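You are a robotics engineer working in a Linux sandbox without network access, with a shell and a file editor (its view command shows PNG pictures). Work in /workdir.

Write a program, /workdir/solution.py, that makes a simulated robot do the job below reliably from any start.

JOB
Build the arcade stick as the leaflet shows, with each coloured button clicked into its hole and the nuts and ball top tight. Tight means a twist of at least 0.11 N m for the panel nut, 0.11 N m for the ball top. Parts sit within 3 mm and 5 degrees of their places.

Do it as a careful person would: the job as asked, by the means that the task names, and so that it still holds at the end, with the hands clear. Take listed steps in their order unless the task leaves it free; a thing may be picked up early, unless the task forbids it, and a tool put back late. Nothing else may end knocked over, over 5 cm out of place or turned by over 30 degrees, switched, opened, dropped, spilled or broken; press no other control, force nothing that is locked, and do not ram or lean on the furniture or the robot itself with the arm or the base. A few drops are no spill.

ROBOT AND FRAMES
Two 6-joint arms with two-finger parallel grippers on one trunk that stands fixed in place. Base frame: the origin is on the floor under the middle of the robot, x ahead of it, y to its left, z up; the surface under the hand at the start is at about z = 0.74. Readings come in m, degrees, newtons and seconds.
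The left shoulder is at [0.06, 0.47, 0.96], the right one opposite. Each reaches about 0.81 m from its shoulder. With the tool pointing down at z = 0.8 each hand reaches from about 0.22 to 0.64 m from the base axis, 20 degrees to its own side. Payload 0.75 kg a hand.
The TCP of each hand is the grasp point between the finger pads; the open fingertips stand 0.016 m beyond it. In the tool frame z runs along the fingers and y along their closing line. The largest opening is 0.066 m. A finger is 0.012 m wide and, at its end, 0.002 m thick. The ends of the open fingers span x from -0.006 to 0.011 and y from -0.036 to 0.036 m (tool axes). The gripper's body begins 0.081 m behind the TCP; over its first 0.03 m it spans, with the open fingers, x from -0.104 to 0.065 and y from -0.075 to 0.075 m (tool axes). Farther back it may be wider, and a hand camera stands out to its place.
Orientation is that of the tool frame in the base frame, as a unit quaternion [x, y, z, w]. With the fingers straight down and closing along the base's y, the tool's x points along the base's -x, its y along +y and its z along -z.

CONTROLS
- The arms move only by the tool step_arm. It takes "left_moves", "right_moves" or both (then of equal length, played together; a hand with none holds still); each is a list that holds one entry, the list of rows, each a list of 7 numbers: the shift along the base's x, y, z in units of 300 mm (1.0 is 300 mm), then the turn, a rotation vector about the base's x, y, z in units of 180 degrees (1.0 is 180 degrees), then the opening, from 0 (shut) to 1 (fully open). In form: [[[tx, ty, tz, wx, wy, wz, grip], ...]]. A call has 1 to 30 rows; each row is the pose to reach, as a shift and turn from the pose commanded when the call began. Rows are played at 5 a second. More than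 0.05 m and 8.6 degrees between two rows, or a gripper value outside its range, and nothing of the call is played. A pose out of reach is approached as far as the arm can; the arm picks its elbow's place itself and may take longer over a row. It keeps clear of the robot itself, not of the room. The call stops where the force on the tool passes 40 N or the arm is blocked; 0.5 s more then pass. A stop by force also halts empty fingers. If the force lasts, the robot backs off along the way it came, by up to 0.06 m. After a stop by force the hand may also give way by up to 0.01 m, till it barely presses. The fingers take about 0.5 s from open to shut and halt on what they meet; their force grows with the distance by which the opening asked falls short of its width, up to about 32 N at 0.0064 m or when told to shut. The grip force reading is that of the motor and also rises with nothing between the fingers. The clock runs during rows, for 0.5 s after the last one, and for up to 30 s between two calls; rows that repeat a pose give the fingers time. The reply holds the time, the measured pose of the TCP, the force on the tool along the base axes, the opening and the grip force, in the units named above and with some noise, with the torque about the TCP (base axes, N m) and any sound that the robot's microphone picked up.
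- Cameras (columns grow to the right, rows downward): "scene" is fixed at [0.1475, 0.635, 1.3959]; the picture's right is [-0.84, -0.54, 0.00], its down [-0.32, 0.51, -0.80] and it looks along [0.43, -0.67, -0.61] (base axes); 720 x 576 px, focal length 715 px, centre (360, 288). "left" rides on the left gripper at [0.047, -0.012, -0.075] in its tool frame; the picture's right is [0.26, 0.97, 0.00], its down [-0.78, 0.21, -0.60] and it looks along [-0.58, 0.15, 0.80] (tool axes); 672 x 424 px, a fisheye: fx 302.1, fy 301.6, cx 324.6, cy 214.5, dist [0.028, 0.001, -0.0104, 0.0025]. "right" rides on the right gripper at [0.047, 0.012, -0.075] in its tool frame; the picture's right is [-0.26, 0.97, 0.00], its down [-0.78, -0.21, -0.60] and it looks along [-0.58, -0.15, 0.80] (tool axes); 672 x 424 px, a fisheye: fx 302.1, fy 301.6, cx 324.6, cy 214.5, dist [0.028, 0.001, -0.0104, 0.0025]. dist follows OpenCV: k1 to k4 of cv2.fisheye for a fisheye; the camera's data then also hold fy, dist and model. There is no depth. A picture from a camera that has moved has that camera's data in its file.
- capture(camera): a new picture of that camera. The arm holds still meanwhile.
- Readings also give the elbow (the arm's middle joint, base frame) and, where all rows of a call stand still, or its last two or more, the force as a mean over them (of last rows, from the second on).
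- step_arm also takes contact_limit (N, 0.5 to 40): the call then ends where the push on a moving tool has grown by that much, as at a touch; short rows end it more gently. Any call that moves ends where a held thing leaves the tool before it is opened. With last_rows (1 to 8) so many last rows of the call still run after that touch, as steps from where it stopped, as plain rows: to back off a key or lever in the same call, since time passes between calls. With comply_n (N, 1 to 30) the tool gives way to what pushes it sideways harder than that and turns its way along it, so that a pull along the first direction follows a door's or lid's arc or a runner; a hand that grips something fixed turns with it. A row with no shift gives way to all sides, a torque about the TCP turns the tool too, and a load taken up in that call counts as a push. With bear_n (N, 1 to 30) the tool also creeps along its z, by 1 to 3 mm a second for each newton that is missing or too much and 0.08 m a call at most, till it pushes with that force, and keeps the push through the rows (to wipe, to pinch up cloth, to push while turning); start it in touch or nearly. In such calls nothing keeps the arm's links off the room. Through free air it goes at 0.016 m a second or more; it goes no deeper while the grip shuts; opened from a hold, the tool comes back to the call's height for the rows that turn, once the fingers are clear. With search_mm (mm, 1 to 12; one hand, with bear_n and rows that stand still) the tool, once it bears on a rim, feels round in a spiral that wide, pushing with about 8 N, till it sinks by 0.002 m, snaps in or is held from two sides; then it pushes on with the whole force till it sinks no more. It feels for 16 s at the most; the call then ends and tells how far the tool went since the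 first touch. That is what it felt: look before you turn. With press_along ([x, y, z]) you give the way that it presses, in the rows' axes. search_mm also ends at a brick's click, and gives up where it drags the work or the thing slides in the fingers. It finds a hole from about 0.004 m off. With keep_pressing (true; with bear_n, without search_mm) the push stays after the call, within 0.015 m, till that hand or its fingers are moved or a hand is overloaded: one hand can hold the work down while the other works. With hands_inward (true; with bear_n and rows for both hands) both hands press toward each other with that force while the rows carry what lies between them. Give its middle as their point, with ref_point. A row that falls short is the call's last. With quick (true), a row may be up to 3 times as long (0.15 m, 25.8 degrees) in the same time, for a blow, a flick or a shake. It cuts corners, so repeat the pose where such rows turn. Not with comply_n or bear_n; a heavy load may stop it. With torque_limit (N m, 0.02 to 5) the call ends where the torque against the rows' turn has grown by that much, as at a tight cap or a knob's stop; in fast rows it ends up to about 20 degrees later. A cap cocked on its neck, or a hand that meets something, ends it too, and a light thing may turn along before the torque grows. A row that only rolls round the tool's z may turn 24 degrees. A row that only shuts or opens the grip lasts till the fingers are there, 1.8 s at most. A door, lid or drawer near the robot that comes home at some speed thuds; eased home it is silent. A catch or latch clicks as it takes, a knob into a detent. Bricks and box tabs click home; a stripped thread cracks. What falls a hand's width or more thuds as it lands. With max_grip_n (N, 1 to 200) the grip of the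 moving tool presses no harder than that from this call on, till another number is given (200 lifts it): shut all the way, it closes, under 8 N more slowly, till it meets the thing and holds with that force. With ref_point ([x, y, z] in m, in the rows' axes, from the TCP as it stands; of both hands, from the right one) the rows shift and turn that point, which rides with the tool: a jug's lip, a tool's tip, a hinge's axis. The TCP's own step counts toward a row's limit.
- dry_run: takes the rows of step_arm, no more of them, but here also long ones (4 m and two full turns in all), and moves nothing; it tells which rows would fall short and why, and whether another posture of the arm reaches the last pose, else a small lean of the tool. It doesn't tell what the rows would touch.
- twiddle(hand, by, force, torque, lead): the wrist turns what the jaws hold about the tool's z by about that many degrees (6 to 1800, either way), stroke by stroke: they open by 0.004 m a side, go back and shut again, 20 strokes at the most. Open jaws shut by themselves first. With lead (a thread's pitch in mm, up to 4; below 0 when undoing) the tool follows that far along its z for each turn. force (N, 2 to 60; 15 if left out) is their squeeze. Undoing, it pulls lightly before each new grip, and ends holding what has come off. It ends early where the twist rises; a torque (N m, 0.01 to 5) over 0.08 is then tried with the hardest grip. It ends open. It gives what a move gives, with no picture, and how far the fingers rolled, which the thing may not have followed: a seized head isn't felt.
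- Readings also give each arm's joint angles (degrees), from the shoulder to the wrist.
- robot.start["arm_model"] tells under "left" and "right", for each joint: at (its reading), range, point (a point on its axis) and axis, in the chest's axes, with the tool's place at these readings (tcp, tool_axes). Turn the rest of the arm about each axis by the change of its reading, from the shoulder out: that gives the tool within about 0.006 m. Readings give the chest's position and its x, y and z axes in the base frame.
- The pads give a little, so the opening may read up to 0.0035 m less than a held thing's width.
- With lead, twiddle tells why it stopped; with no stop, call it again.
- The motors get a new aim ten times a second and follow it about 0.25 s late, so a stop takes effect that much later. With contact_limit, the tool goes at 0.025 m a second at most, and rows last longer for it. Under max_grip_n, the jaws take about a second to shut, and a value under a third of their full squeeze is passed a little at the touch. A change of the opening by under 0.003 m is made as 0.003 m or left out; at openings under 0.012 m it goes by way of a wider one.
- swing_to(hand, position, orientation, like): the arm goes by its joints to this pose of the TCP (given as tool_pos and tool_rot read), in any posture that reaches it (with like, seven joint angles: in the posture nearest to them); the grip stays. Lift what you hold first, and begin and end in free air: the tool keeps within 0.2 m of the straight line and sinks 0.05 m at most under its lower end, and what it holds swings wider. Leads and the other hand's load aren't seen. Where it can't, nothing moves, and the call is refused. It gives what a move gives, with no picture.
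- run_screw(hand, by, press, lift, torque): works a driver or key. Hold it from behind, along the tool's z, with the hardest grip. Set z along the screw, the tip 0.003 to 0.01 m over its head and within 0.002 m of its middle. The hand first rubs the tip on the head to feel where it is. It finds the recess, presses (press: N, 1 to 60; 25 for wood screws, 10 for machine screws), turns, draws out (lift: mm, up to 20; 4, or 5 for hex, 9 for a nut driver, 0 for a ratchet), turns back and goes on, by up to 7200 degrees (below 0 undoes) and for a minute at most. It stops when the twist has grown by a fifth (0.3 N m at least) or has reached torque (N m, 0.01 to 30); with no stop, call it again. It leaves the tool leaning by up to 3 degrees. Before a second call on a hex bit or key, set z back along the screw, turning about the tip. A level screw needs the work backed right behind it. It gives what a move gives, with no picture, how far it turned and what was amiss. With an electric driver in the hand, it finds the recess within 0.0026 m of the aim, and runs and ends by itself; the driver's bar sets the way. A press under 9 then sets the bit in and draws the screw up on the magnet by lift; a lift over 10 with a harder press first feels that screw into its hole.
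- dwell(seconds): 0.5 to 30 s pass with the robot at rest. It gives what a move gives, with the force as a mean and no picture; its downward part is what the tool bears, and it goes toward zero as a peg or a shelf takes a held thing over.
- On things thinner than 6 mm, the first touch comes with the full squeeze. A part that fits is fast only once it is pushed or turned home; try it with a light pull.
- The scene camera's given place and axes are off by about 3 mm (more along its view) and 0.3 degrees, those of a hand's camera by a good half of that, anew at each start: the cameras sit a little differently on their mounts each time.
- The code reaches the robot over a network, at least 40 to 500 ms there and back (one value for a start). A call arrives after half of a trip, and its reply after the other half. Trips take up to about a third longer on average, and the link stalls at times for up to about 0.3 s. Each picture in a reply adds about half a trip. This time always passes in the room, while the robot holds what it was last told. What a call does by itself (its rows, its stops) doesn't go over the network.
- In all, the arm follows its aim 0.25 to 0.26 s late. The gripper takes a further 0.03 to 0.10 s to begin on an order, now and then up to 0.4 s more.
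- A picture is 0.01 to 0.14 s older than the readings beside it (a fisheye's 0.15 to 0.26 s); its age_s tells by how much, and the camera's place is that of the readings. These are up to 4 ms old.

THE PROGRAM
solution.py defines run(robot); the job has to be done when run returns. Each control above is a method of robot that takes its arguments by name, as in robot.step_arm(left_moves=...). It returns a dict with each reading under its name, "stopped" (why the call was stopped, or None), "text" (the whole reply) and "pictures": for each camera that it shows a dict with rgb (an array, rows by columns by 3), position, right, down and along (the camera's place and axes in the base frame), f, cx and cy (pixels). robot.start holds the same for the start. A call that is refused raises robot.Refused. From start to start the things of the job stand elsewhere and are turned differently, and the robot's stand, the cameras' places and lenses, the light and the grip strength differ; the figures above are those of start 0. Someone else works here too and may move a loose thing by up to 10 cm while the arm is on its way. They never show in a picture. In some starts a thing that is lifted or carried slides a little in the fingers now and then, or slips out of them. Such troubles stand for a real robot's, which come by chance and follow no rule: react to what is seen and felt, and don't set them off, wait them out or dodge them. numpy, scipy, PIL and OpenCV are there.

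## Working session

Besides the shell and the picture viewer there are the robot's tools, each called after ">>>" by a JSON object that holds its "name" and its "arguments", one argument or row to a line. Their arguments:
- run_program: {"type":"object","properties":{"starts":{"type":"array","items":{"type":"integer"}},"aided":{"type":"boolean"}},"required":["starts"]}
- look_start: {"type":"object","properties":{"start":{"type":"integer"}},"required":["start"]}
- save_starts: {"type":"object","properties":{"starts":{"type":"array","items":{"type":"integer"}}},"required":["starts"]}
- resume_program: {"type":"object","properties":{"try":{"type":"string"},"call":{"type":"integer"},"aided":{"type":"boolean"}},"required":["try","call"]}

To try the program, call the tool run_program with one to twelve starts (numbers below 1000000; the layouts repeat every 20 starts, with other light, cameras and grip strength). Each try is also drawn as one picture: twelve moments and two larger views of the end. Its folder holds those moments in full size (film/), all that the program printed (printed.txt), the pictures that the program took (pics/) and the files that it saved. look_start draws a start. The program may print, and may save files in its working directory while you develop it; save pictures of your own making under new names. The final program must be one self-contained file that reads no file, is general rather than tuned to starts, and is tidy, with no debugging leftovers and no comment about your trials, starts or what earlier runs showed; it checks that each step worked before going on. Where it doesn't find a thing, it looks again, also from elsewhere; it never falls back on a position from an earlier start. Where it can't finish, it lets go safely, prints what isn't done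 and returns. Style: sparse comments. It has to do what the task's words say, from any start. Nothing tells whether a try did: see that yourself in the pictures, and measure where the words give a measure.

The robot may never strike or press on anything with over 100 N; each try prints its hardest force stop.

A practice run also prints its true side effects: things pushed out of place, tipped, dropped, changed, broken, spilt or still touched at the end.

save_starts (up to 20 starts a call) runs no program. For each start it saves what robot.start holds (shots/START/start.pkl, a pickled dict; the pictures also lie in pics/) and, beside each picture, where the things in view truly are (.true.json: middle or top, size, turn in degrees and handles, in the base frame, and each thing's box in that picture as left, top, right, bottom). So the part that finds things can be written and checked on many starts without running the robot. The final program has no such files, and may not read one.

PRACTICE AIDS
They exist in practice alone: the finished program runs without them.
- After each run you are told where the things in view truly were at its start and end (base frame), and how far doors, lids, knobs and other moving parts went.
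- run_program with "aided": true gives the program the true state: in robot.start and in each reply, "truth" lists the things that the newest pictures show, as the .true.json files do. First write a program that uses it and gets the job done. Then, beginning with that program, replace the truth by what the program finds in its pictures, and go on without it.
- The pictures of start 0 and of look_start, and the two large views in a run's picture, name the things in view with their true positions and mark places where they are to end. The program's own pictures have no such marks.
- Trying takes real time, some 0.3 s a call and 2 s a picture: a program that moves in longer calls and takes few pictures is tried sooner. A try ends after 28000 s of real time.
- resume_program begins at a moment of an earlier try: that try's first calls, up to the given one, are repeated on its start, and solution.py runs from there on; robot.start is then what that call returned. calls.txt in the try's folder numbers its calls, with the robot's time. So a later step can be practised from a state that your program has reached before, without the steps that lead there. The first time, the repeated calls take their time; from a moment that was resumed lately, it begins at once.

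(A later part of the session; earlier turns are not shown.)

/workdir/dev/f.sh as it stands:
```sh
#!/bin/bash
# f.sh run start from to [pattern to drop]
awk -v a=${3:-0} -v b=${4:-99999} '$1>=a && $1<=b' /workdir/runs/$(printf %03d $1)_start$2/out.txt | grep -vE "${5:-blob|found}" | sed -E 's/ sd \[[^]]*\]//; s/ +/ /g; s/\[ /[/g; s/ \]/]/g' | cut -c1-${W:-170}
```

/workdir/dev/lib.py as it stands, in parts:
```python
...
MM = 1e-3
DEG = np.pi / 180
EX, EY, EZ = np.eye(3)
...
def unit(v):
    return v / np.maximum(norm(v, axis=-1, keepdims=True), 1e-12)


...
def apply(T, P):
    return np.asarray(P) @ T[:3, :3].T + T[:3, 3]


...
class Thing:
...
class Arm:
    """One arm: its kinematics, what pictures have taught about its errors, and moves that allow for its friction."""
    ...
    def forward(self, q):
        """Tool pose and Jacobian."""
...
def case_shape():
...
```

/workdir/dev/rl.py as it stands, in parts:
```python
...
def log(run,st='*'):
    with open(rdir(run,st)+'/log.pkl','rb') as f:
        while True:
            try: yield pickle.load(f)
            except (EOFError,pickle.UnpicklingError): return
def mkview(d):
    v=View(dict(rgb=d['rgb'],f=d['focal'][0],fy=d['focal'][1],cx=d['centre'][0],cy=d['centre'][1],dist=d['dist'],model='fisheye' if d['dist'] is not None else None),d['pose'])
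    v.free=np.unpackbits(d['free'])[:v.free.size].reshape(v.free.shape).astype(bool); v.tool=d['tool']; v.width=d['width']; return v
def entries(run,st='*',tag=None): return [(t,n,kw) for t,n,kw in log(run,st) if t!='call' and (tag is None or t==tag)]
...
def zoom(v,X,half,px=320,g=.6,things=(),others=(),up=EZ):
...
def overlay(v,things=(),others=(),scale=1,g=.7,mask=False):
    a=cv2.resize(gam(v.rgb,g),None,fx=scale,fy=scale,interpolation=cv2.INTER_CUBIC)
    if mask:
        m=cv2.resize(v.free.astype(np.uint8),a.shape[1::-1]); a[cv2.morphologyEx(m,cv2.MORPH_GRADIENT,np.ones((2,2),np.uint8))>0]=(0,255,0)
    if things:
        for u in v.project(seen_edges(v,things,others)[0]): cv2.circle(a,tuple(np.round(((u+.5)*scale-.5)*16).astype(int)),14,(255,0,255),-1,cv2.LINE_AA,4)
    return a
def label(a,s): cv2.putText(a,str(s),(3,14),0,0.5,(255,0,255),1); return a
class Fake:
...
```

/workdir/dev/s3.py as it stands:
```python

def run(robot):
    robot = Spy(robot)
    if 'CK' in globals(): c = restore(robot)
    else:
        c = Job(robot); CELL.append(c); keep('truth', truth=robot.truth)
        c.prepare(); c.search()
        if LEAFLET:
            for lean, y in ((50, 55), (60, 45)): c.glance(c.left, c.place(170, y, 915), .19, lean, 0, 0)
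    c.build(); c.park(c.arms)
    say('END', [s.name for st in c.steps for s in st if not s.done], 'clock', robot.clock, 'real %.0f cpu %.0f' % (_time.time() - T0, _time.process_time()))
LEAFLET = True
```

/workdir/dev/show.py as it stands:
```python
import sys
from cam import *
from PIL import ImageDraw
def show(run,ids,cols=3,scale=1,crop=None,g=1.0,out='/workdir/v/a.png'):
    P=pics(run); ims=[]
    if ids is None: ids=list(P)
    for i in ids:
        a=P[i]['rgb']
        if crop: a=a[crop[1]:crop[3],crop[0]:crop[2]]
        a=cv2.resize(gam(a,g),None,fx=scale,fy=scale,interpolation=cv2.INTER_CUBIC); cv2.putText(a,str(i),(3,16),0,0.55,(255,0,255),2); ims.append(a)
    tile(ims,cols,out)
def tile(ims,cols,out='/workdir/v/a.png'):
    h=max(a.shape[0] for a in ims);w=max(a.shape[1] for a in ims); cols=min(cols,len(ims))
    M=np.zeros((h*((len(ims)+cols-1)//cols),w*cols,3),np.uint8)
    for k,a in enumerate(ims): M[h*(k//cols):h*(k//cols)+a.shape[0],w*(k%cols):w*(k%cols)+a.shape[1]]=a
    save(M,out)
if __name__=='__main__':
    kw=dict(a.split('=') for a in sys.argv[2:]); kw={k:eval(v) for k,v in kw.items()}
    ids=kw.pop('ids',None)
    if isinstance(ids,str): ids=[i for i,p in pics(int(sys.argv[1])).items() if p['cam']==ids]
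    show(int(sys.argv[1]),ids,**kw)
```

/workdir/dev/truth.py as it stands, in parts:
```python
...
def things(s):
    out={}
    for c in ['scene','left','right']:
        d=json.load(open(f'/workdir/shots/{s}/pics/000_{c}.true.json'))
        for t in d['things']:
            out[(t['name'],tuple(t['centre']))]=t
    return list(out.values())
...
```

View /workdir/v/a.png

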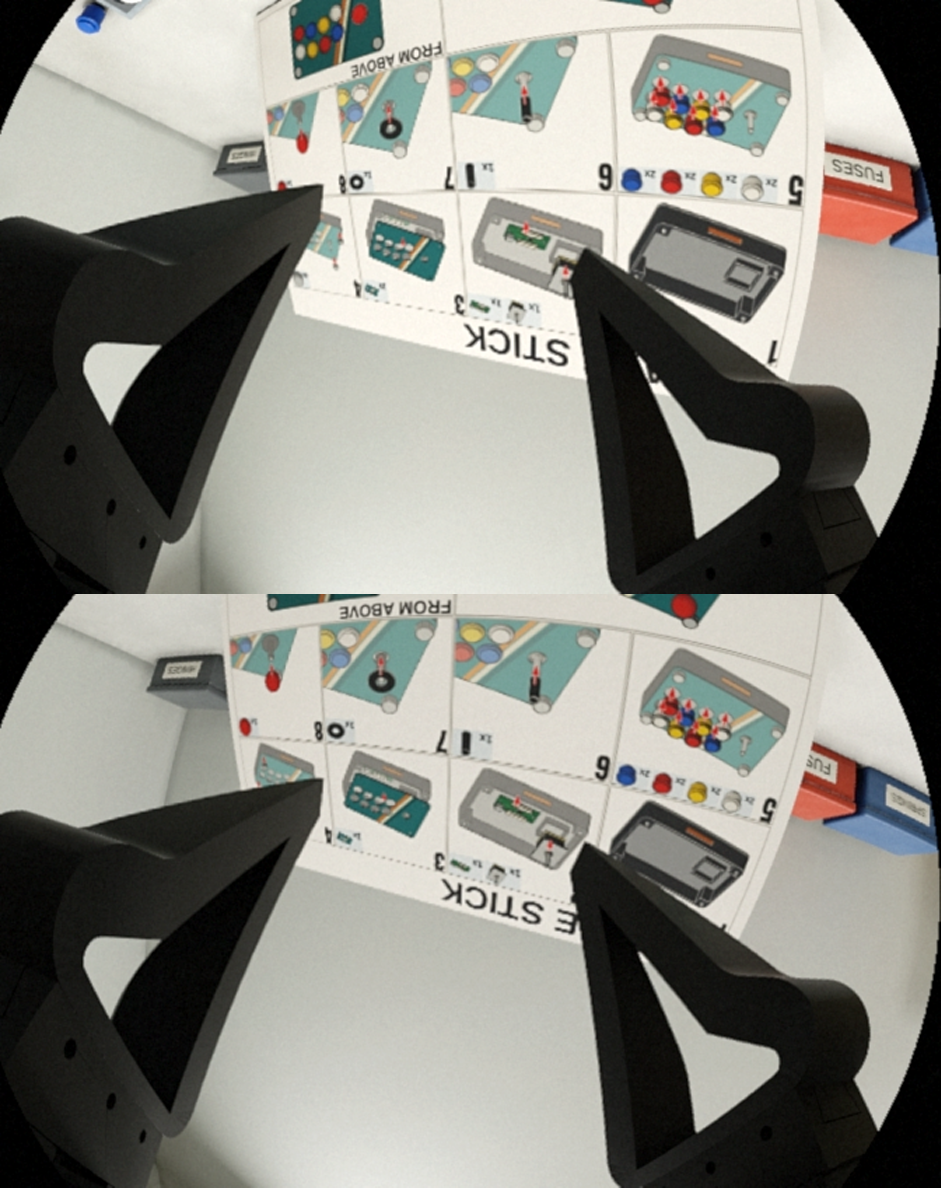

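```bash
cd /workdir/dev; cat > t.py <<'E'
from rl import *
ims=[]
for st in (2,4,17):
    E=[e for e in entries(32,st,'look') if not e[2]['sure']]
    E=[e for e in E if e[2]['view']['pose'][2,3]>0.95][:2]
    for e in E[-2:]:
        v=mkview(e[2]['view']); kit=e[2]['kit']
        X=apply(kit,np.array([185,48,925])*MM)
        ims.append(label(zoom(v,X,0.075,420,g=1.1),(st,e[1])))
tile(ims,3)
E
python3 t.py
```

```text
(no output)
```

View /workdir/v/a.png

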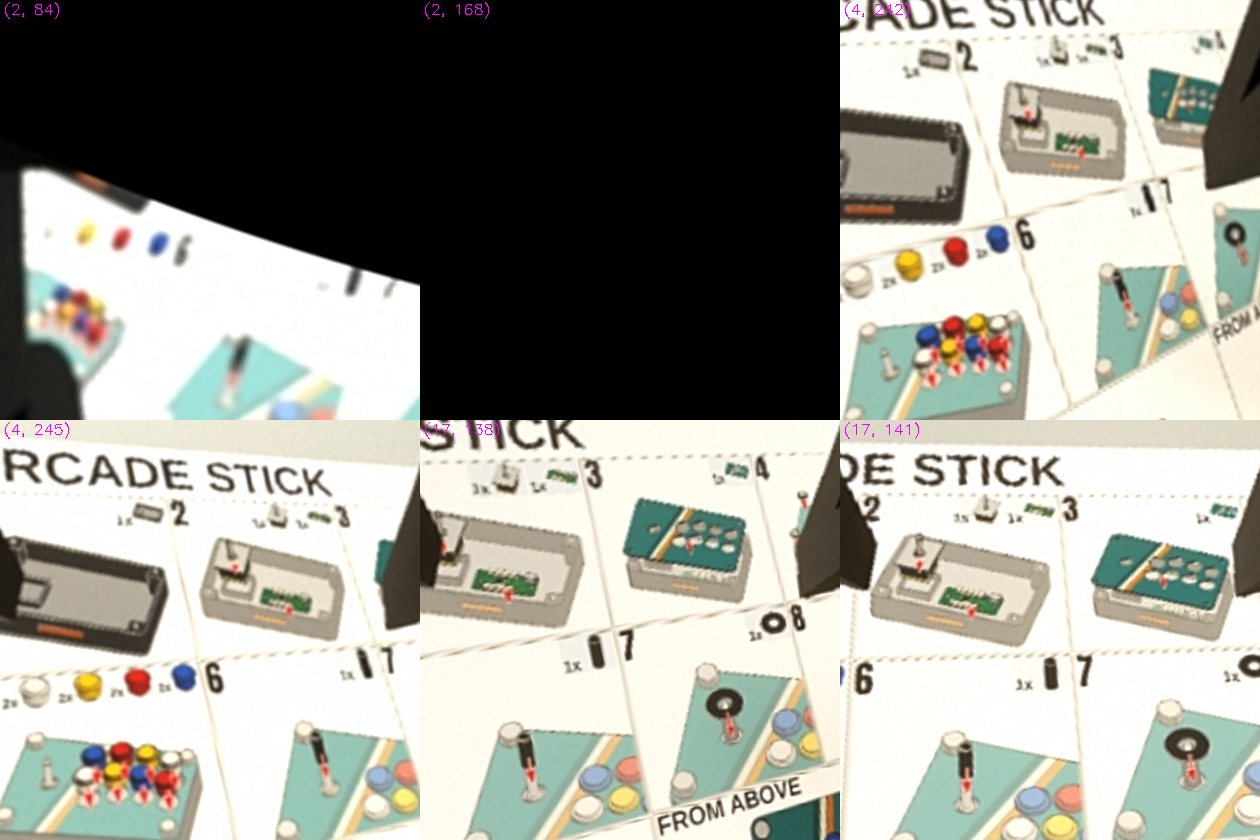

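```bash
cd /workdir/dev; cat > t.py <<'E'
from rl import *
ims=[]
for st,n,c in ((4,245,(272,165)),(17,141,(120,165))):
    e=[e for e in entries(32,st,'look') if e[1]==n][0]
    v=mkview(e[2]['view']); kit=e[2]['kit']
    X=apply(kit,np.array([185,48,925])*MM)
    d=unit(X-v.eye); ex=unit(np.cross(d,EZ)); ey=np.cross(d,ex); s=.15/420
    X=X+ex*(c[0]-210)*s+ey*(c[1]-210)*s
    ims.append(label(zoom(v,X,0.035,640,g=1.2),(st,e[1])))
tile(ims,2)
E
python3 t.py
```

```text
(no output)
```

View /workdir/v/a.png

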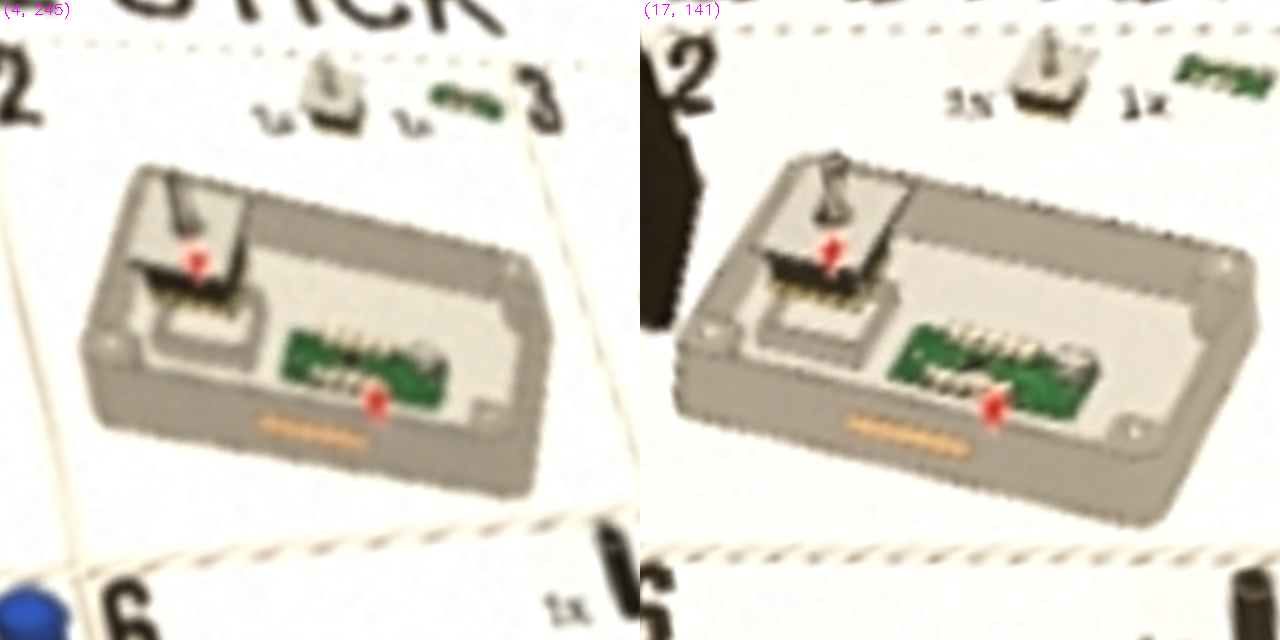

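```bash
cd /workdir/dev; sed -i 's/^LEAFLET = True/LEAFLET = False/' s3.py; ./f.sh 32 2 366 470 | head -90; echo; ./f.sh 32 4 347 372
```

```text
366 look left [-33.84 241.03 801.69] innov [-0.13 0.26 -0.36 0.06 0.08 -0.07] n 16 sh 0.99 BAD
366 refit panel [0.22 -0.32 -0.27 -0.01 0.05 -0.03] n 391 sh 0.83 -> [-34.26 237.69 764.36]
367 settle 0 [0.55 -0.73 0.15 0.13 -0.13 -0.08] [0.58 -0.71 0.16]
368 sink [-33.15 243.11 783.38] lag 0.0 [-0.5 -0.3 1.7]
369 sink [-32.99 242.86 778.61] lag 0.6 [0.3 0.2 2.1]
370 sink [-33.3 243.27 777.1] lag 0.0 [-0.1 -0.3 2.2]
370 at pick err [-0.61 0.44 -0.9 -0.17 0.19 -0.14] -0.0009034175655756593
371 shut width 15.9 of 16.8 20.1
373 look left [-33.77 243.18 797.5] BAD
373 refit panel [-0.83 -0.4 0. 0.07 -0.15 -0.3] n 280 sh 0.83 -> [-36.29 237.04 784.68]
376 look left [5.1 -0.12 867.73] BAD
376 refit panel [-0.15 0.05 0.02 0.02 -0.02 -0.02] n 276 sh 0.79 -> [-1.35 2.48 855.02]
378 look left [6.42 -1.53 828.72] innov [0.39 -0.06 0.16 -0.08 -0.09 0.09] n 26 sh 0.57 BAD
378 refit panel [0.06 -0.03 -0.01 -0.09 -0.21 -0.06] n 265 sh 0.83 -> [0.09 0.94 815.95]
379 settle 0 [0.71 -2.16 3.3 -0.48 -0.25 -0.14] [0.77 -2.25 3.25]
380 settle 1 [-0.24 1.08 -0.19 0.26 0.04 -0.08] [-0.25 1.15 -0.18]
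381 settle 2 [0.58 -0.05 3.45 -0.08 -0. 0.48] [0.56 -0.12 3.44]
382 settle 3 [-0.66 -1.06 -0.42 -0.22 -0.01 0.02] [-0.66 -1.12 -0.43]
383 settle 4 [-1.53 -0.89 -2.16 -0.18 -0.04 0.14] [-1.53 -0.95 -2.17]
384 settle 5 [-0.7 -1.31 2.07 -0.07 -0.04 -0.29] [-0.68 -1.29 2.07]
385 settle 6 [0.53 -0.41 2.24 0.09 0.08 0.47] [0.49 -0.44 2.26]
386 settle 7 [-2.35 -1.77 -2.66 -0.04 -0.09 -0.23] [-2.32 -1.75 -2.67]
387 look left [8.65 -0.67 829.46] innov [0.46 -0.14 0.38 -0.14 -0.05 0.13] n 25 sh 0.54 BAD
387 refit panel [0.4 -0.38 -1.27 -1.74 -7.12 1.42] n 309 sh 0.82 -> [2.91 1.33 815.42]
387 seat 0 off 6.22 [2.91 1.33 15.42 -1.72 -7.03 1.64]
388 settle 0 [-1.69 -1.88 2.86 0.09 -0.1 -0.53] [-1.64 -1.79 2.85]
389 settle 1 [0.7 0.17 0.83 -0.38 -0.07 0.18] [0.71 0.06 0.8]
390 settle 2 [0.97 -0.91 8.36 -0.53 -0.21 0.3] [1.01 -1.07 8.31]
391 settle 3 [1.33 -0.59 2.95 -0.41 -0.16 0.25] [1.35 -0.72 2.91]
392 settle 4 [1.12 0.24 -0.29 -0.14 -0.12 0.27] [1.13 0.17 -0.31]
393 settle 5 [-0.27 -0.3 -0.77 -0.12 -0.04 -0.19] [-0.25 -0.3 -0.78]
394 look left [7.62 -2.29 827.94] innov [0.14 -0.07 0.19 -0.11 -0.06 0.02] n 32 sh 0.53 BAD
394 refit panel [0.29 -0.25 -1.16 -0.47 -3.45 0.31] n 313 sh 0.80 -> [0.63 0.04 813.62]
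394 seat 1 off 1.73 [0.63 0.04 13.62 -0.35 -3.4 0.51]
395 settle 0 [2.89 -4.64 3.99 -0.1 -0.04 -0.05] [2.9 -4.65 3.98]
396 TROUBLE the left hand did not get through: out of reach
398 SLOT panel [0. 0.] clock 1032.3 real 604 cpu 150
402 look left [-217.22 6.92 882.43] innov [-1.07 0.11 0.5 -0.01 0. 0.37] n 404 sh 0.36 BAD
405 look left [-48.49 75.55 917.04] innov [0.19 -4.04 -0.43 0.36 -0.02 0.26] n 588 sh 0.32 BAD
408 look left [20.21 89.86 910.41] innov [3.04 -1.66 -3.35 -0.03 -0.01 0.27] n 411 sh 0.25 BAD
413 look right [-91.41 -125.37 915.66] innov [2.94 0.23 1.34 -0.04 0.58 0.26] n 505 sh 0.39 BAD
416 look right [-40.19 -64.44 912.3] innov [2.32 0.59 -0.06 -0.15 0.63 0.02] n 626 sh 0.30 BAD
419 look right [29.81 -82.65 909.25] innov [-0.07 -1.06 -10.77 -0.23 -0.1 -0.25] n 460 sh 0.22 BAD
422 scene [-0.55 8.31 12.71 0.32 -0.28 0.24] 0.3381086144735674
425 look right [-68.47 3.35 917.25] innov [0.84 -5.97 -6.14 -0.09 -1.05 0.03] n 619 sh 0.28 BAD
429 look right [-22. -21.1 933.44] innov [2.3 -0.46 -9.74 -0.18 -0.03 0.31] n 755 sh 0.25 BAD
432 look right [-1.69 -63.52 909.45] innov [1.67 -1.11 -12.29 -0.36 0.32 0.2] n 494 sh 0.30 BAD
432 PLAN panel [-2. 1.6 811.2] t0 s0.60 left cost 0.67 lean 25
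437 look left [2.39 -0.54 844.19] innov [0.63 -0.01 0.04 -0.01 -0.08 0.17] n 28 sh 0.55 BAD
437 refit panel [0.65 0.27 -0.15 0.02 0.09 0.04] n 389 sh 0.79 -> [-1.34 1.88 809.58]
438 settle 0 [-0.4 -0.44 0.04 0.04 0.06 -0.02] [-0.41 -0.44 0.04]
439 sink [4.42 0.28 830.65] lag 2.0 [0.9 -0.1 1.9]
440 sink [4.1 -0.04 823.46] lag 0.5 [0.7 -0.1 1.5]
440 at pick err [0.29 -0.35 0.24 -0.11 -0. -0.02] 0.0002437663647555377
441 shut width 15.8 of 16.8 20.2
443 look left [1.78 2.31 833.89] innov [0.04 -0.06 0.18 -0.09 -0.03 0.] n 28 sh 0.48 BAD
443 refit panel [-0.19 -0.11 0.21 -0.45 -0.31 -0.1] n 266 sh 0.82 -> [-4.09 4.42 820.55]
446 look left [5.14 -0.15 870.05] BAD
446 refit panel [0.03 0.07 -0.08 0.01 0.04 0.11] n 276 sh 0.81 -> [-0.62 1.92 856.58]
448 look left [5.43 -0.61 827.29] innov [0.51 -0.02 0.06 -0.03 -0.08 0.12] n 27 sh 0.57 BAD
448 refit panel [-0.01 -0.04 0.02 -0.08 -0.22 -0.07] n 262 sh 0.84 -> [-0.31 1.5 813.84]
449 settle 0 [0.14 -1.01 1.21 -0.34 -0.1 -0.16] [0.17 -1.07 1.19]
450 settle 1 [0.6 -0.02 1.04 -0.15 -0.13 -0.16] [0.63 -0.04 1.02]
451 settle 2 [1.05 -0.78 4.66 -0.15 -0.15 -0.06] [1.09 -0.81 4.64]
452 settle 3 [-0.61 0.04 -0.5 0.02 -0.1 0.08] [-0.59 0.04 -0.51]
453 look left [6.34 -2.04 827.97] innov [0.32 -0.03 0.09 -0.04 -0.09 0.07] n 27 sh 0.56 BAD
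453 refit panel [-0.01 0. -0.1 -0.11 -0.55 0.07] n 262 sh 0.82 -> [0.6 -0.04 814.41]
453 seat 0 off 0.62 [0.6 -0.04 14.41 -0.13 -0.45 -0.01]
454 sink [6.13 -1.72 825.45] lag 0.5 [-0.5 0.7 -0.2]
455 sink [5.98 -1.55 822.44] lag 0.4 [0.5 -0.1 0.1]
456 sink [6.06 -2.05 819.86] lag 0.8 [1.7 -1.3 -0.4]
457 sink [5.32 -1.26 814.64] lag -1.6 [-2.1 3.7 1.]
458 sink [5.83 -2.2 814.75] lag 0.9 [-2.2 2.5 2.7]
459 sink [6.01 -2.45 813.96] lag 2.2 [1. -0.6 3.1]
460 sink [6.18 -2.54 813.79] lag 3.2 [-0.2 1.7 6.3]
463 look left [5.61 -1.47 840.03] innov [-0.13 0.5 -0.26 -0.03 -0.12 0.17] n 44 sh 0.60 BAD
463 refit panel [1.11 -1.24 0.38 -0.06 0.08 0.05] n 374 sh 0.78 -> [1.11 -1.24 800.38]
463 sits [1.11 -1.24 0.38 -0.06 0.08 0.05]
463 SLOT nut [-64. -104.] clock 1205.0 real 712 cpu 186
463 PLAN nut [-115.2 -164.8 756.6] t0 s0.52 right cost 0.04 lean 0
468 look right [-111.7 -161.57 798.86] innov [0.05 -0.7 -0.26 0.09 -0.13 0.14] n 392 sh 0.64 
468 refit nut [0.45 -0.43 0.09 0.01 -0.05 0.] n 47 sh 0.64 -> [-114.79 -165.26 750.75]
469 settle 0 [-1.16 -1.19 -0.76 -0.14 0.26 -0.13] [-1.22 -1.22 -0.75]
470 settle 1 [0.86 -0.1 -0.17 -0.13 -0.18 -0.02] [0.89 -0.13 -0.17]

347 look right [-34.43 -66.77 809.8] innov [0.51 0.06 0.18 -0.02 0.06 0.02] n 467 sh 0.68 
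347 refit board [0.18 0.32 0.19 -0.09 -0.29 0.49] n 193 sh 0.62 -> [-47.79 -29.69 764.19]
347 sits [0.21 0.31 0.19 -0.09 -0.29 0.49]
347 SLOT panel [0. 0.] clock 803.1 real 452 cpu 122
347 PLAN panel [-35.4 237.8 765.3] t0 s0.77 left cost 1.09 lean 30
352 look left [-34.34 240.96 802.04] BAD
352 refit panel [0.78 0.22 0.62 -0.17 0. 0.1] n 404 sh 0.83 -> [-34.62 238.06 764.44]
353 settle 0 [0.19 -0.21 -0.69 0.2 -0.05 0.03] [0.2 -0.17 -0.68]
354 sink [-33.88 242.38 784.8] lag 0.8 [0.8 -0.4 2.8]
355 sink [-34.31 242.85 777.7] lag -0.4 [0.4 0.3 1.7]
355 at pick err [-0.63 0.45 -0.12 -0.13 0.08 -0.05] -0.00012159650373877451
356 shut width 16.2 of 16.8 33.6
358 look left [-35.43 242.66 795.33] BAD
358 refit panel [-0.96 -0.2 0.37 0.1 -0.42 -0.36] n 263 sh 0.82 -> [-37.35 237.14 782.48]
361 look left [4.2 -2.04 872.7] BAD
361 refit panel [1.85 -1.35 -4.85 -9.47 -16.98 2.28] n 320 sh 0.77 -> [0.93 -1.77 855.09]
363 look left [-36.67 22.97 848.] BAD
363 refit panel [1.27 -0.59 -0.37 1.56 -9.1 -11.64] n 317 sh 0.69 -> [-41.89 26.03 831.48]
364 >> step_arm stopped in row 6 (left hand): the held thing left the tool; the commanded pose is now the measured one []
364 TROUBLE the left hand did not get through: stopped in row 6 (left hand): the held thing left the tool; the commanded pose is now the measured one
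366 SLOT panel [0. 0.] clock 844.4 real 479 cpu 123
370 look left [-61.49 86.79 908.3] innov [0.57 -2.31 0.09 0.12 0.07 0.5] n 546 sh 0.21 BAD
```

```bash
cd /workdir/dev; cat > t.py <<'E'
from rl import *
ims=[]
for st,lo,hi in ((2,366,385),(4,350,372)):
    for e in [e for e in entries(32,st,'look') if lo<=e[1]<=hi][:4]:
        v=mkview(e[2]['view'])
        ims.append(label(overlay(v,scale=.75),(st,e[1])))
tile(ims,3)
E
python3 t.py
```

```text
(no output)
```

View /workdir/v/a.png

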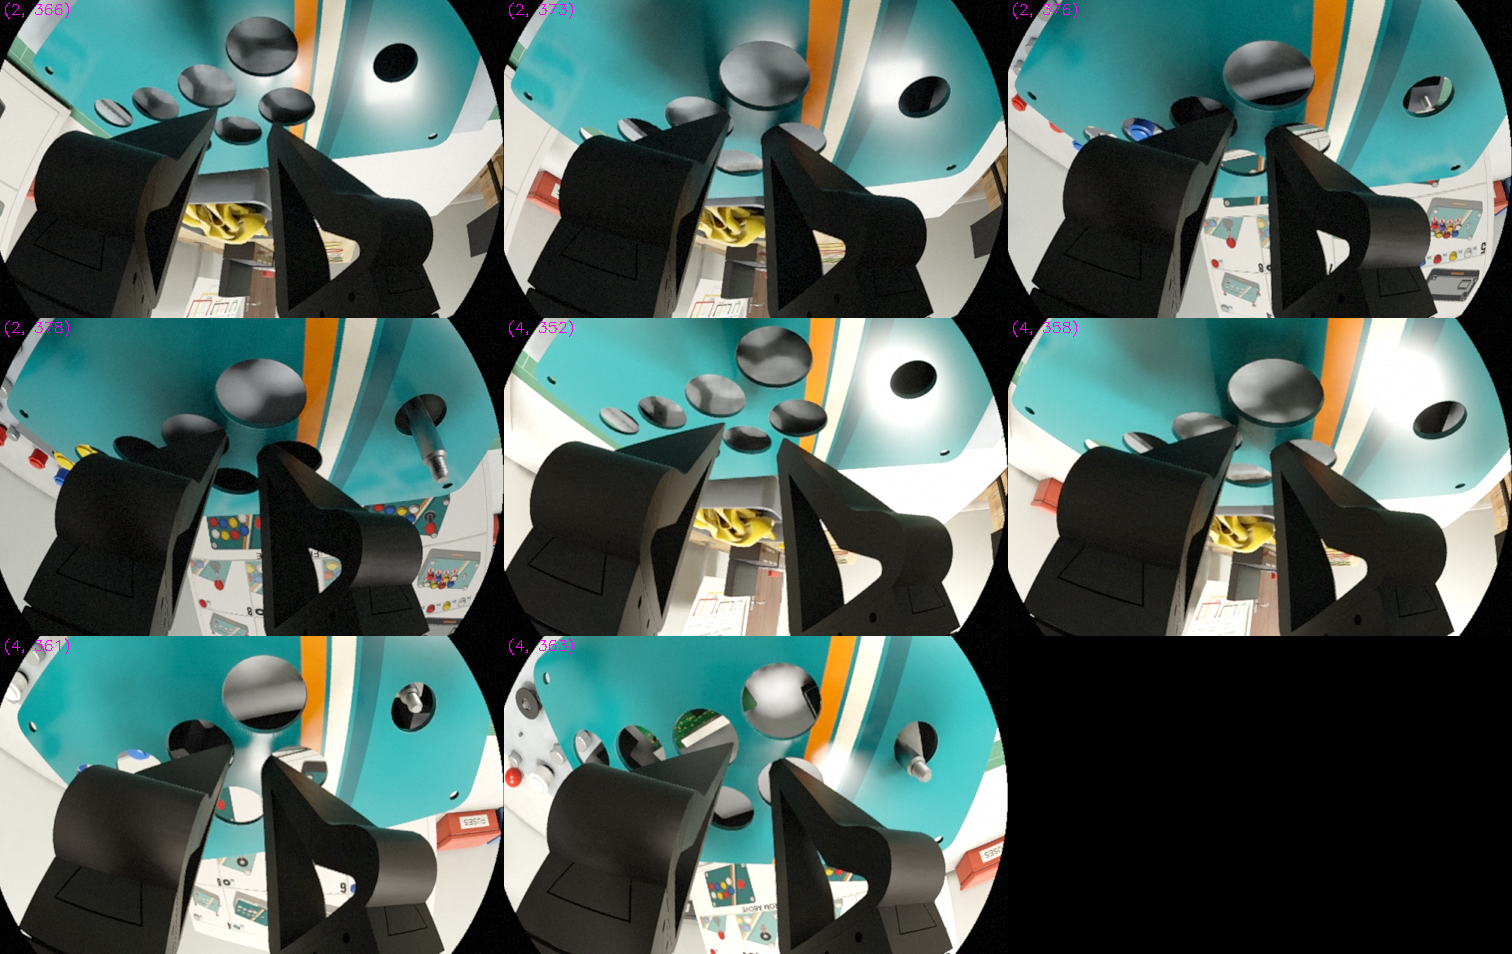

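```bash
cd /workdir/dev; ./f.sh 32 2 470 510 | head -50; cat > t.py <<'E'
from rl import *
ims=[]
for e in [e for e in entries(32,2,'look') if 476<=e[1]<=496]:
    v=mkview(e[2]['view']); kit=e[2]['case']
    case=Thing('case',case_shape(),kit)
    X=apply(kit,np.array([-64,-104,815])*MM)
    ims.append(label(zoom(v,X,0.025,320,things=[case]),e[1]))
    ims.append(label(cv2.resize(overlay(v),(480,320)),e[1]))
tile(ims[:8],4)
E
python3 t.py
```

```text
470 settle 1 [0.86 -0.1 -0.17 -0.13 -0.18 -0.02] [0.89 -0.13 -0.17]
471 sink [-113.29 -164.1 778.41] lag -0.8 [-0.2 0.8 1.7]
472 sink [-113.14 -163.98 773.09] lag -0.0 [-0.9 -0.2 2.2]
473 sink [-113.02 -164.04 772.16] lag 0.1 [0.3 0.1 0.3]
473 at pick err [-0.51 -0.69 -0.09 0.11 0.18 -0.03] -8.951993937089675e-05
474 shut width 21.0 of 22.0 20.1
476 look right [-113.49 -164.64 794.29] innov [0.36 -0.01 0.03 0.12 -0.04 0.02] n 320 sh 0.65 
476 refit nut [0. -0.61 -0.18 -0.39 0.55 -0.] n 38 sh 0.73 -> [-114.81 -165.98 773.47]
479 look right [-64.19 -101.91 846.81] innov [0.58 -0.32 0.54 -0.13 -0.01 0.31] n 219 sh 0.58 
479 refit nut [-0.03 -0.11 0.12 -0.97 0.1 0.01] n 39 sh 0.85 -> [-64.2 -104.12 826.13]
480 settle 0 [0.4 -1.47 -0.89 -0.14 -0.02 0.05] [0.41 -1.52 -0.89]
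481 settle 1 [-0.48 0.71 0.93 -0.23 0.09 0.02] [-0.51 0.63 0.94]
482 settle 2 [-0. 0.21 -0.29 0.2 0.07 0.03] [-0.03 0.29 -0.3]
483 look right [-63.57 -102.47 834.15] innov [0.21 -0.36 -0.8 0.05 -0.18 0.4] n 198 sh 0.56 
483 refit nut [-0.14 -0.21 0.47 -0.22 -0.27 0.01] n 38 sh 0.85 -> [-64.04 -104.73 813.51]
483 seat 0 off 0.74 [-0.04 -0.73 10.51 -0.43 -0.35 0.13]
484 settle 0 [-0.02 0.08 0.62 0.03 0.1 -0.06] [-0.05 0.09 0.62]
485 look right [-63.35 -102.19 832.77] innov [0.22 -0.13 -0.17 0.05 -0.16 0.25] n 192 sh 0.57 
485 refit nut [0. -0.08 -0.04 -0.48 -0.05 0.01] n 37 sh 0.86 -> [-63.91 -104.18 812.5]
485 seat 1 off 0.20 [0.09 -0.18 9.5 -0.5 -0.15 0.06]
486 sink [-63.02 -102.82 830.92] lag -0.0 [0.8 1.6 3.9]
487 sink [-62.81 -102.83 830.9] lag 2.0 [0.3 0.6 9.6]
488 sink [-62.81 -102.81 830.81] lag 3.6 [-0.9 -1.8 10.2]
488 rests [0.59 -0.83 7.38 -0.48 -0.13 -0.07]
489 turned 7 [0.46 -0.31 0.16 0. -0.05 0.17] [3.4 1.3 3.6]
492 look right [-61.89 -102.05 861.3] innov [0.75 0.02 -0.56 0.01 -0.14 -0.23] n 267 sh 0.60 
492 refit nut [0.24 -1.13 3.34 0.1 -0.43 0.] n 47 sh 0.83 -> [-63.72 -105.12 812.04]
492 sits [0.28 -1.12 9.04 -0.04 -0.45 35.]
492 TROUBLE the nut does not sit right
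492 SLOT nut [64. -104.] clock 1265.2 real 751 cpu 188
492 PLAN nut [-63.8 -105.1 817.9] t0 s0.83 right cost 0.27 lean 15
495 look right [-64.12 -106.1 859.61] innov [0.75 0.94 0.4 0.04 -0.2 -0.32] n 299 sh 0.55 
495 refit nut [-0.45 -0.39 0.05 0.02 -0.02 0.] n 48 sh 0.88 -> [-64.17 -105.51 812.09]
496 settle 0 [-0.1 0.12 0.22 -0.13 0.04 0.1] [-0.11 0.09 0.22]
497 sink [-64.13 -105.48 841.37] lag 0.8 [-0.1 1.6 1.4]
498 sink [-63.75 -105.03 835.53] lag 0.8 [0.2 0.3 1.4]
499 sink [-63.9 -105.03 833.33] lag 0.1 [0.2 0.8 1.1]
499 at pick err [0.59 0.67 -0.62 0.21 -0.05 -0.11] -0.0006239873102671378
500 shut width 21.0 of 22.0 20.2
502 look right [-69.66 -104.83 837.41] innov [2.3 -1.45 0.52 -0.38 0.2 0.15] n 215 sh 0.50 
502 refit nut [-0.11 0.5 -1.12 -0.77 0.75 0.01] n 36 sh 0.66 -> [-69.49 -106.13 815.42]
503 >> step_arm stopped in row 3 (right hand): the held thing left the tool; the commanded pose is now the measured one []
503 TROUBLE the right hand did not get through: stopped in row 3 (right hand): the held thing left the tool; the commanded pose is now the measured one
505 SLOT nut [-64. 104.] clock 1290.0 real 766 cpu 189
```

View /workdir/v/a.png

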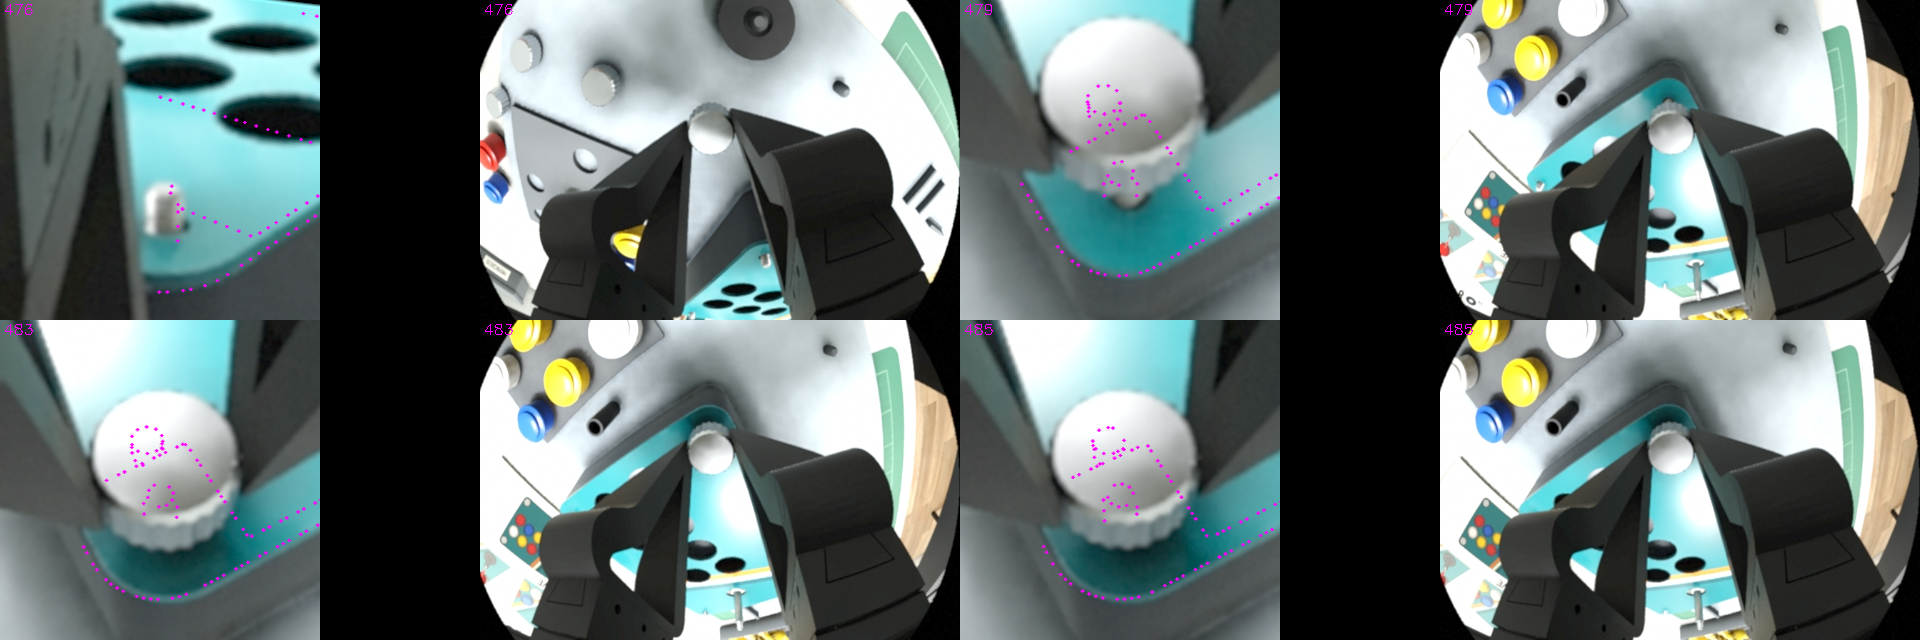

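```bash
cd /workdir/dev; cat > t.py <<'E'
from rl import *
for t,n,kw in log(32,2):
    if t=='call' and kw['reply'].get('truth') and n in (334,361,366,376,387,402,432,453,463,468,479,485,492,495,502):
        tr=kw['reply']['truth']
        if n==492: print([x for x in tr if 'case' in x['name'] or 'nut' in x['name']][:2])
        print(n,[(x['name'],x.get('middle') or x.get('top'),x.get('turn')) for x in tr if any(k in x['name'] for k in ('case','panel')) and 'nut' not in x['name'] or 'nut' in x['name'] and (x.get('middle') or x.get('top'))[2]>.77])
E
python3 t.py | cut -c1-400; cat truth.py | head -30
```

```text
import json,pickle,sys
def things(s):
    out={}
    for c in ['scene','left','right']:
        d=json.load(open(f'/workdir/shots/{s}/pics/000_{c}.true.json'))
        for t in d['things']:
            out[(t['name'],tuple(t['centre']))]=t
    return list(out.values())
if __name__=='__main__':
  for s in range(20):
    T=things(s)
    st=pickle.load(open(f'/workdir/shots/{s}/start.pkl','rb'))
    print('==',s,len(T),'L',st['left_tool_pos'],'R',st['right_tool_pos'],'chest',st['chest position'], 'sh',st['arm_model']['left']['point'][1],'cam',st['pictures']['scene']['position'])
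    for t in T:
        if t['name'] in('top panel','encoder board','joystick unit','dust washer') or t['tilt']>3 or 'ball' in t['name'] or 'sleeve' in t['name']:
            print('   ',t['name'],t['centre'],t['yaw'],t['tilt'],t['foot_top_z'])
  print(set(k for s in range(20) for t in things(s) for k in t))
  print(set((t['name'],tuple(t['size'])) for s in range(20) for t in things(s)))Traceback (most recent call last):
  File "/workdir/dev/t.py", line 6, in <module>
    print(n,[(x['name'],x.get('middle') or x.get('top'),x.get('turn')) for x in tr if any(k in x['name'] for k in ('case','panel')) and 'nut' not in x['name'] or 'nut' in x['name'] and (x.get('middle') or x.get('top'))[2]>.77])
                                                                                                                                                                                         ~~~~~~~~~~~~~~~~~~~~~~~~~~~~~~~~~^^^
TypeError: 'NoneType' object is not subscriptable
```

```bash
cd /workdir/dev; cat > t.py <<'E'
from rl import *
for t,n,kw in log(32,2):
    if t=='call' and kw['reply'].get('truth') and n in (334,361,366,376,387,402,432,453,463,468,479,485,492,495,502):
        tr=kw['reply']['truth']
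        if n==334: print(set(x['name'] for x in tr)); print(tr[0])
        print(n,[(x['name'][:9],x['centre'],x['yaw'],x['tilt']) for x in tr if any(k in x['name'] for k in ('case','top panel','joyst')) or 'nut' in x['name'] and x['centre'][2]>.77])
E
python3 t.py | cut -c1-330
```

```text
{'white arcade button', 'shaft sleeve', 'panel nut', 'dust washer', 'red arcade button', 'joystick unit', 'yellow arcade button', 'top panel', 'encoder board', 'blue arcade button'}
{'name': 'encoder board', 'centre': [0.35, 0.08, 0.766], 'size': [0.09, 0.04, 0.012], 'yaw': -90.0, 'tilt': 0, 'foot_top_z': [0.76, 0.772]}
334 [('joystick ', [0.502, 0.059, 0.801], 90.0, 0), ('top panel', [0.465, 0.228, 0.765], 0.0, 0)]
361 [('joystick ', [0.502, 0.059, 0.801], 90.0, 0), ('top panel', [0.465, 0.228, 0.765], 0.0, 0)]
366 [('joystick ', [0.502, 0.059, 0.801], 90.0, 0), ('top panel', [0.465, 0.228, 0.765], 0.0, 0)]
376 [('joystick ', [0.502, 0.059, 0.801], 90.0, 0), ('top panel', [0.499, -0.008, 0.856], -90.0, 1)]
387 [('joystick ', [0.502, 0.059, 0.801], 90.0, 0), ('top panel', [0.503, -0.009, 0.816], -88.0, 7)]
402 [('joystick ', [0.502, 0.059, 0.801], 90.0, 0), ('top panel', [0.499, -0.008, 0.811], -90.0, 0)]
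432 [('joystick ', [0.502, 0.059, 0.801], 90.0, 0), ('top panel', [0.499, -0.008, 0.811], -90.0, 0)]
453 [('joystick ', [0.502, 0.06, 0.801], 90.0, 0), ('top panel', [0.501, -0.01, 0.815], -90.0, 0)]
463 [('joystick ', [0.502, 0.06, 0.801], 90.0, 0), ('top panel', [0.501, -0.011, 0.801], -90.0, 0)]
468 [('joystick ', [0.502, 0.06, 0.801], 90.0, 0), ('top panel', [0.501, -0.011, 0.801], -90.0, 0)]
479 [('joystick ', [0.502, 0.06, 0.801], 90.0, 0), ('top panel', [0.501, -0.011, 0.801], -90.0, 0), ('panel nut', [0.435, -0.114, 0.832], 35.0, 1)]
485 [('joystick ', [0.502, 0.06, 0.801], 90.0, 0), ('top panel', [0.5, -0.011, 0.801], -90.0, 0), ('panel nut', [0.436, -0.113, 0.818], 35.0, 2)]
492 [('joystick ', [0.502, 0.06, 0.801], 90.0, 0), ('top panel', [0.501, -0.011, 0.801], -90.0, 0), ('panel nut', [0.436, -0.114, 0.815], 8.0, 0)]
495 [('joystick ', [0.502, 0.06, 0.801], 90.0, 0), ('top panel', [0.501, -0.011, 0.801], -90.0, 0), ('panel nut', [0.436, -0.114, 0.815], 8.0, 0)]
502 [('joystick ', [0.501, 0.061, 0.801], 89.0, 0), ('top panel', [0.498, -0.01, 0.802], -91.0, 0), ('panel nut', [0.432, -0.113, 0.816], 11.0, 0)]
```

```bash
cd /workdir/dev; cat > t.py <<'E'
from rl import *
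for t,n,kw in log(32,2):
    if t=='call' and 499<=n<=504:
        r=kw['reply']; print(n,kw['name'],r['right_tool_pos'],r['right_wrist_force'],r['right_gripper_width'])
for t,n,kw in log(32,17):
    if t=='call' and kw['reply']['stopped']:
        r=kw['reply']; a=Arm(Fake(17),'right'); q=np.delete(r['right_joint angles'],2)*DEG; T=a.forward(q)[0]; print(n,r['stopped'][:100],T[:3,3],'wrist',T[:3,3]-a.links[2]*T[:3,2],r['right_elbow'])
print(a.links,a.crook/DEG)
import truth
for s in range(20):
    T=truth.things(s); p=[t for t in T if t['name']=='top panel'][0]; print(s,p['centre'],p['yaw'],end=' | ')
E
python3 t.py | cut -c1-900
```

```text
499 step_arm [0.435, -0.1147, 0.8324] [0.2, 0.8, 1.1] 0.031
500 step_arm [0.435, -0.1147, 0.8322] [0.4, 0.6, 5.6] 0.021
501 step_arm [0.4291, -0.1144, 0.8363] [6.3, 7.2, -14.3] 0.0206Traceback (most recent call last):
  File "/workdir/dev/t.py", line 4, in <module>
    r=kw['reply']; print(n,kw['name'],r['right_tool_pos'],r['right_wrist_force'],r['right_gripper_width'])
                                      ~^^^^^^^^^^^^^^^^^^
KeyError: 'right_tool_pos'
```

```bash
cd /workdir/dev; sed -i "s/if t=='call' and 499<=n<=504:/if t=='call' and 503<=n<=503:/" t.py; python3 t.py | cut -c1-900
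```

```text
503 step_arm [0.4291, -0.1151, 0.8735] [-2.8, -2.9, -1.2] 0.0Traceback (most recent call last):
  File "/workdir/dev/t.py", line 8, in <module>
    print(a.links,a.crook/DEG)
          ^
NameError: name 'a' is not defined
```

```bash
cd /workdir/dev; cat > t.py <<'E'
from rl import *
a=Arm(Fake(17),'right')
for t,n,kw in log(32,17):
    if t=='call' and 'body' in kw['reply']['text']:
        r=kw['reply']; q=np.delete(r['right_joint angles'],2)*DEG; T=a.forward(q)[0]; print(n,[l for l in r['text'].split('\n') if 'body' in l],T[:3,3],'wrist',T[:3,3]-a.links[2]*T[:3,2],r['right_elbow'],T[:3,0]); break
print(a.links,a.crook/DEG)
import truth
for s in range(20):
    T=truth.things(s); p=[t for t in T if t['name']=='top panel'][0]; print(s,p['centre'],p['yaw'],end=' | ')
E
python3 t.py | cut -c1-900; ./f.sh 32 17 141 165
```

```text
146 ["right hand out of reach, approached as far as the arm can: row 2 (row 2: the arm would meet the robot's body; short by 0.012 m and 0.0 degrees)"] [ 0.2  -0.03  0.85] wrist [ 0.05 -0.02  0.98] [0.0531, -0.253, 1.176] [0.66 0.02 0.75]
(np.float64(0.3059003269040424), np.float64(0.3000007499990625), np.float64(0.19971064067795688)) 11.233380543185321
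0 [0.565, 0.228, 0.765] 0.0 | 1 [0.515, 0.228, 0.765] 0.0 | 2 [0.465, 0.228, 0.765] 0.0 | 3 [0.465, 0.228, 0.765] 0.0 | 4 [0.515, 0.228, 0.765] 0.0 | 5 [0.515, 0.228, 0.765] 0.0 | 6 [0.465, 0.228, 0.765] 0.0 | 7 [0.415, 0.228, 0.765] 0.0 | 8 [0.565, 0.228, 0.765] 0.0 | 9 [0.465, 0.178, 0.765] 0.0 | 10 [0.415, 0.228, 0.765] 0.0 | 11 [0.465, 0.228, 0.765] 0.0 | 12 [0.415, 0.178, 0.765] 0.0 | 13 [0.515, 0.228, 0.765] 0.0 | 14 [0.465, 0.228, 0.765] 0.0 | 15 [0.465, 0.228, 0.765] 0.0 | 16 [0.515, 0.228, 0.765] 0.0 | 17 [0.465, 0.228, 0.765] 0.0 | 18 [0.465, 0.228, 0.765] 0.0 | 19 [0.465, 0.228, 0.765] 0.0 | 
141 look left [81.01 76.93 965.04] BAD
141 SLOT joystick [2. 70.] clock 382.2 real 188 cpu 43
141 STAGE joystick [-276.7 -29.3 761.5] t90 s0.53 right lean 45 -> joystick [-170. -40. 793.4] t0 s0.53
146 TROUBLE the right hand did not get through: out of reach
146 SLOT joystick [2. 70.] clock 405.6 real 200 cpu 49
146 STAGE joystick [-276.7 -29.3 761.5] t90 s0.53 right lean 45 -> joystick [-170. -40. 793.4] t0 s0.53
149 TROUBLE the right hand did not get through: out of reach
149 SLOT joystick [2. 70.] clock 417.3 real 210 cpu 55
149 STAGE joystick [-276.7 -29.3 761.5] t90 s0.53 right lean 45 -> joystick [-170. -40. 793.4] t0 s0.53
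152 TROUBLE the right hand did not get through: out of reach
152 SLOT joystick [2. 70.] clock 428.8 real 219 cpu 62
152 STAGE joystick [-276.7 -29.3 761.5] t90 s0.53 right lean 45 -> joystick [-170. -40. 793.4] t0 s0.53
155 TROUBLE the right hand did not get through: out of reach
155 SLOT joystick [2. 70.] clock 440.5 real 231 cpu 68
155 STAGE joystick [-276.7 -29.3 761.5] t90 s0.53 right lean 45 -> joystick [-170. -40. 793.4] t0 s0.53
158 TROUBLE the right hand did not get through: out of reach
158 SLOT joystick [2. 70.] clock 452.2 real 240 cpu 75
158 STAGE joystick [-276.7 -29.3 761.5] t90 s0.53 right lean 45 -> joystick [-170. -40. 793.4] t0 s0.53
161 TROUBLE the right hand did not get through: out of reach
165 END ['joystick', 'board', 'panel', 'nut', 'nut', 'nut', 'nut', 'blue button', 'red button', 'yellow button', 'white button', 'white button', 'yellow button', 'blue bu
```

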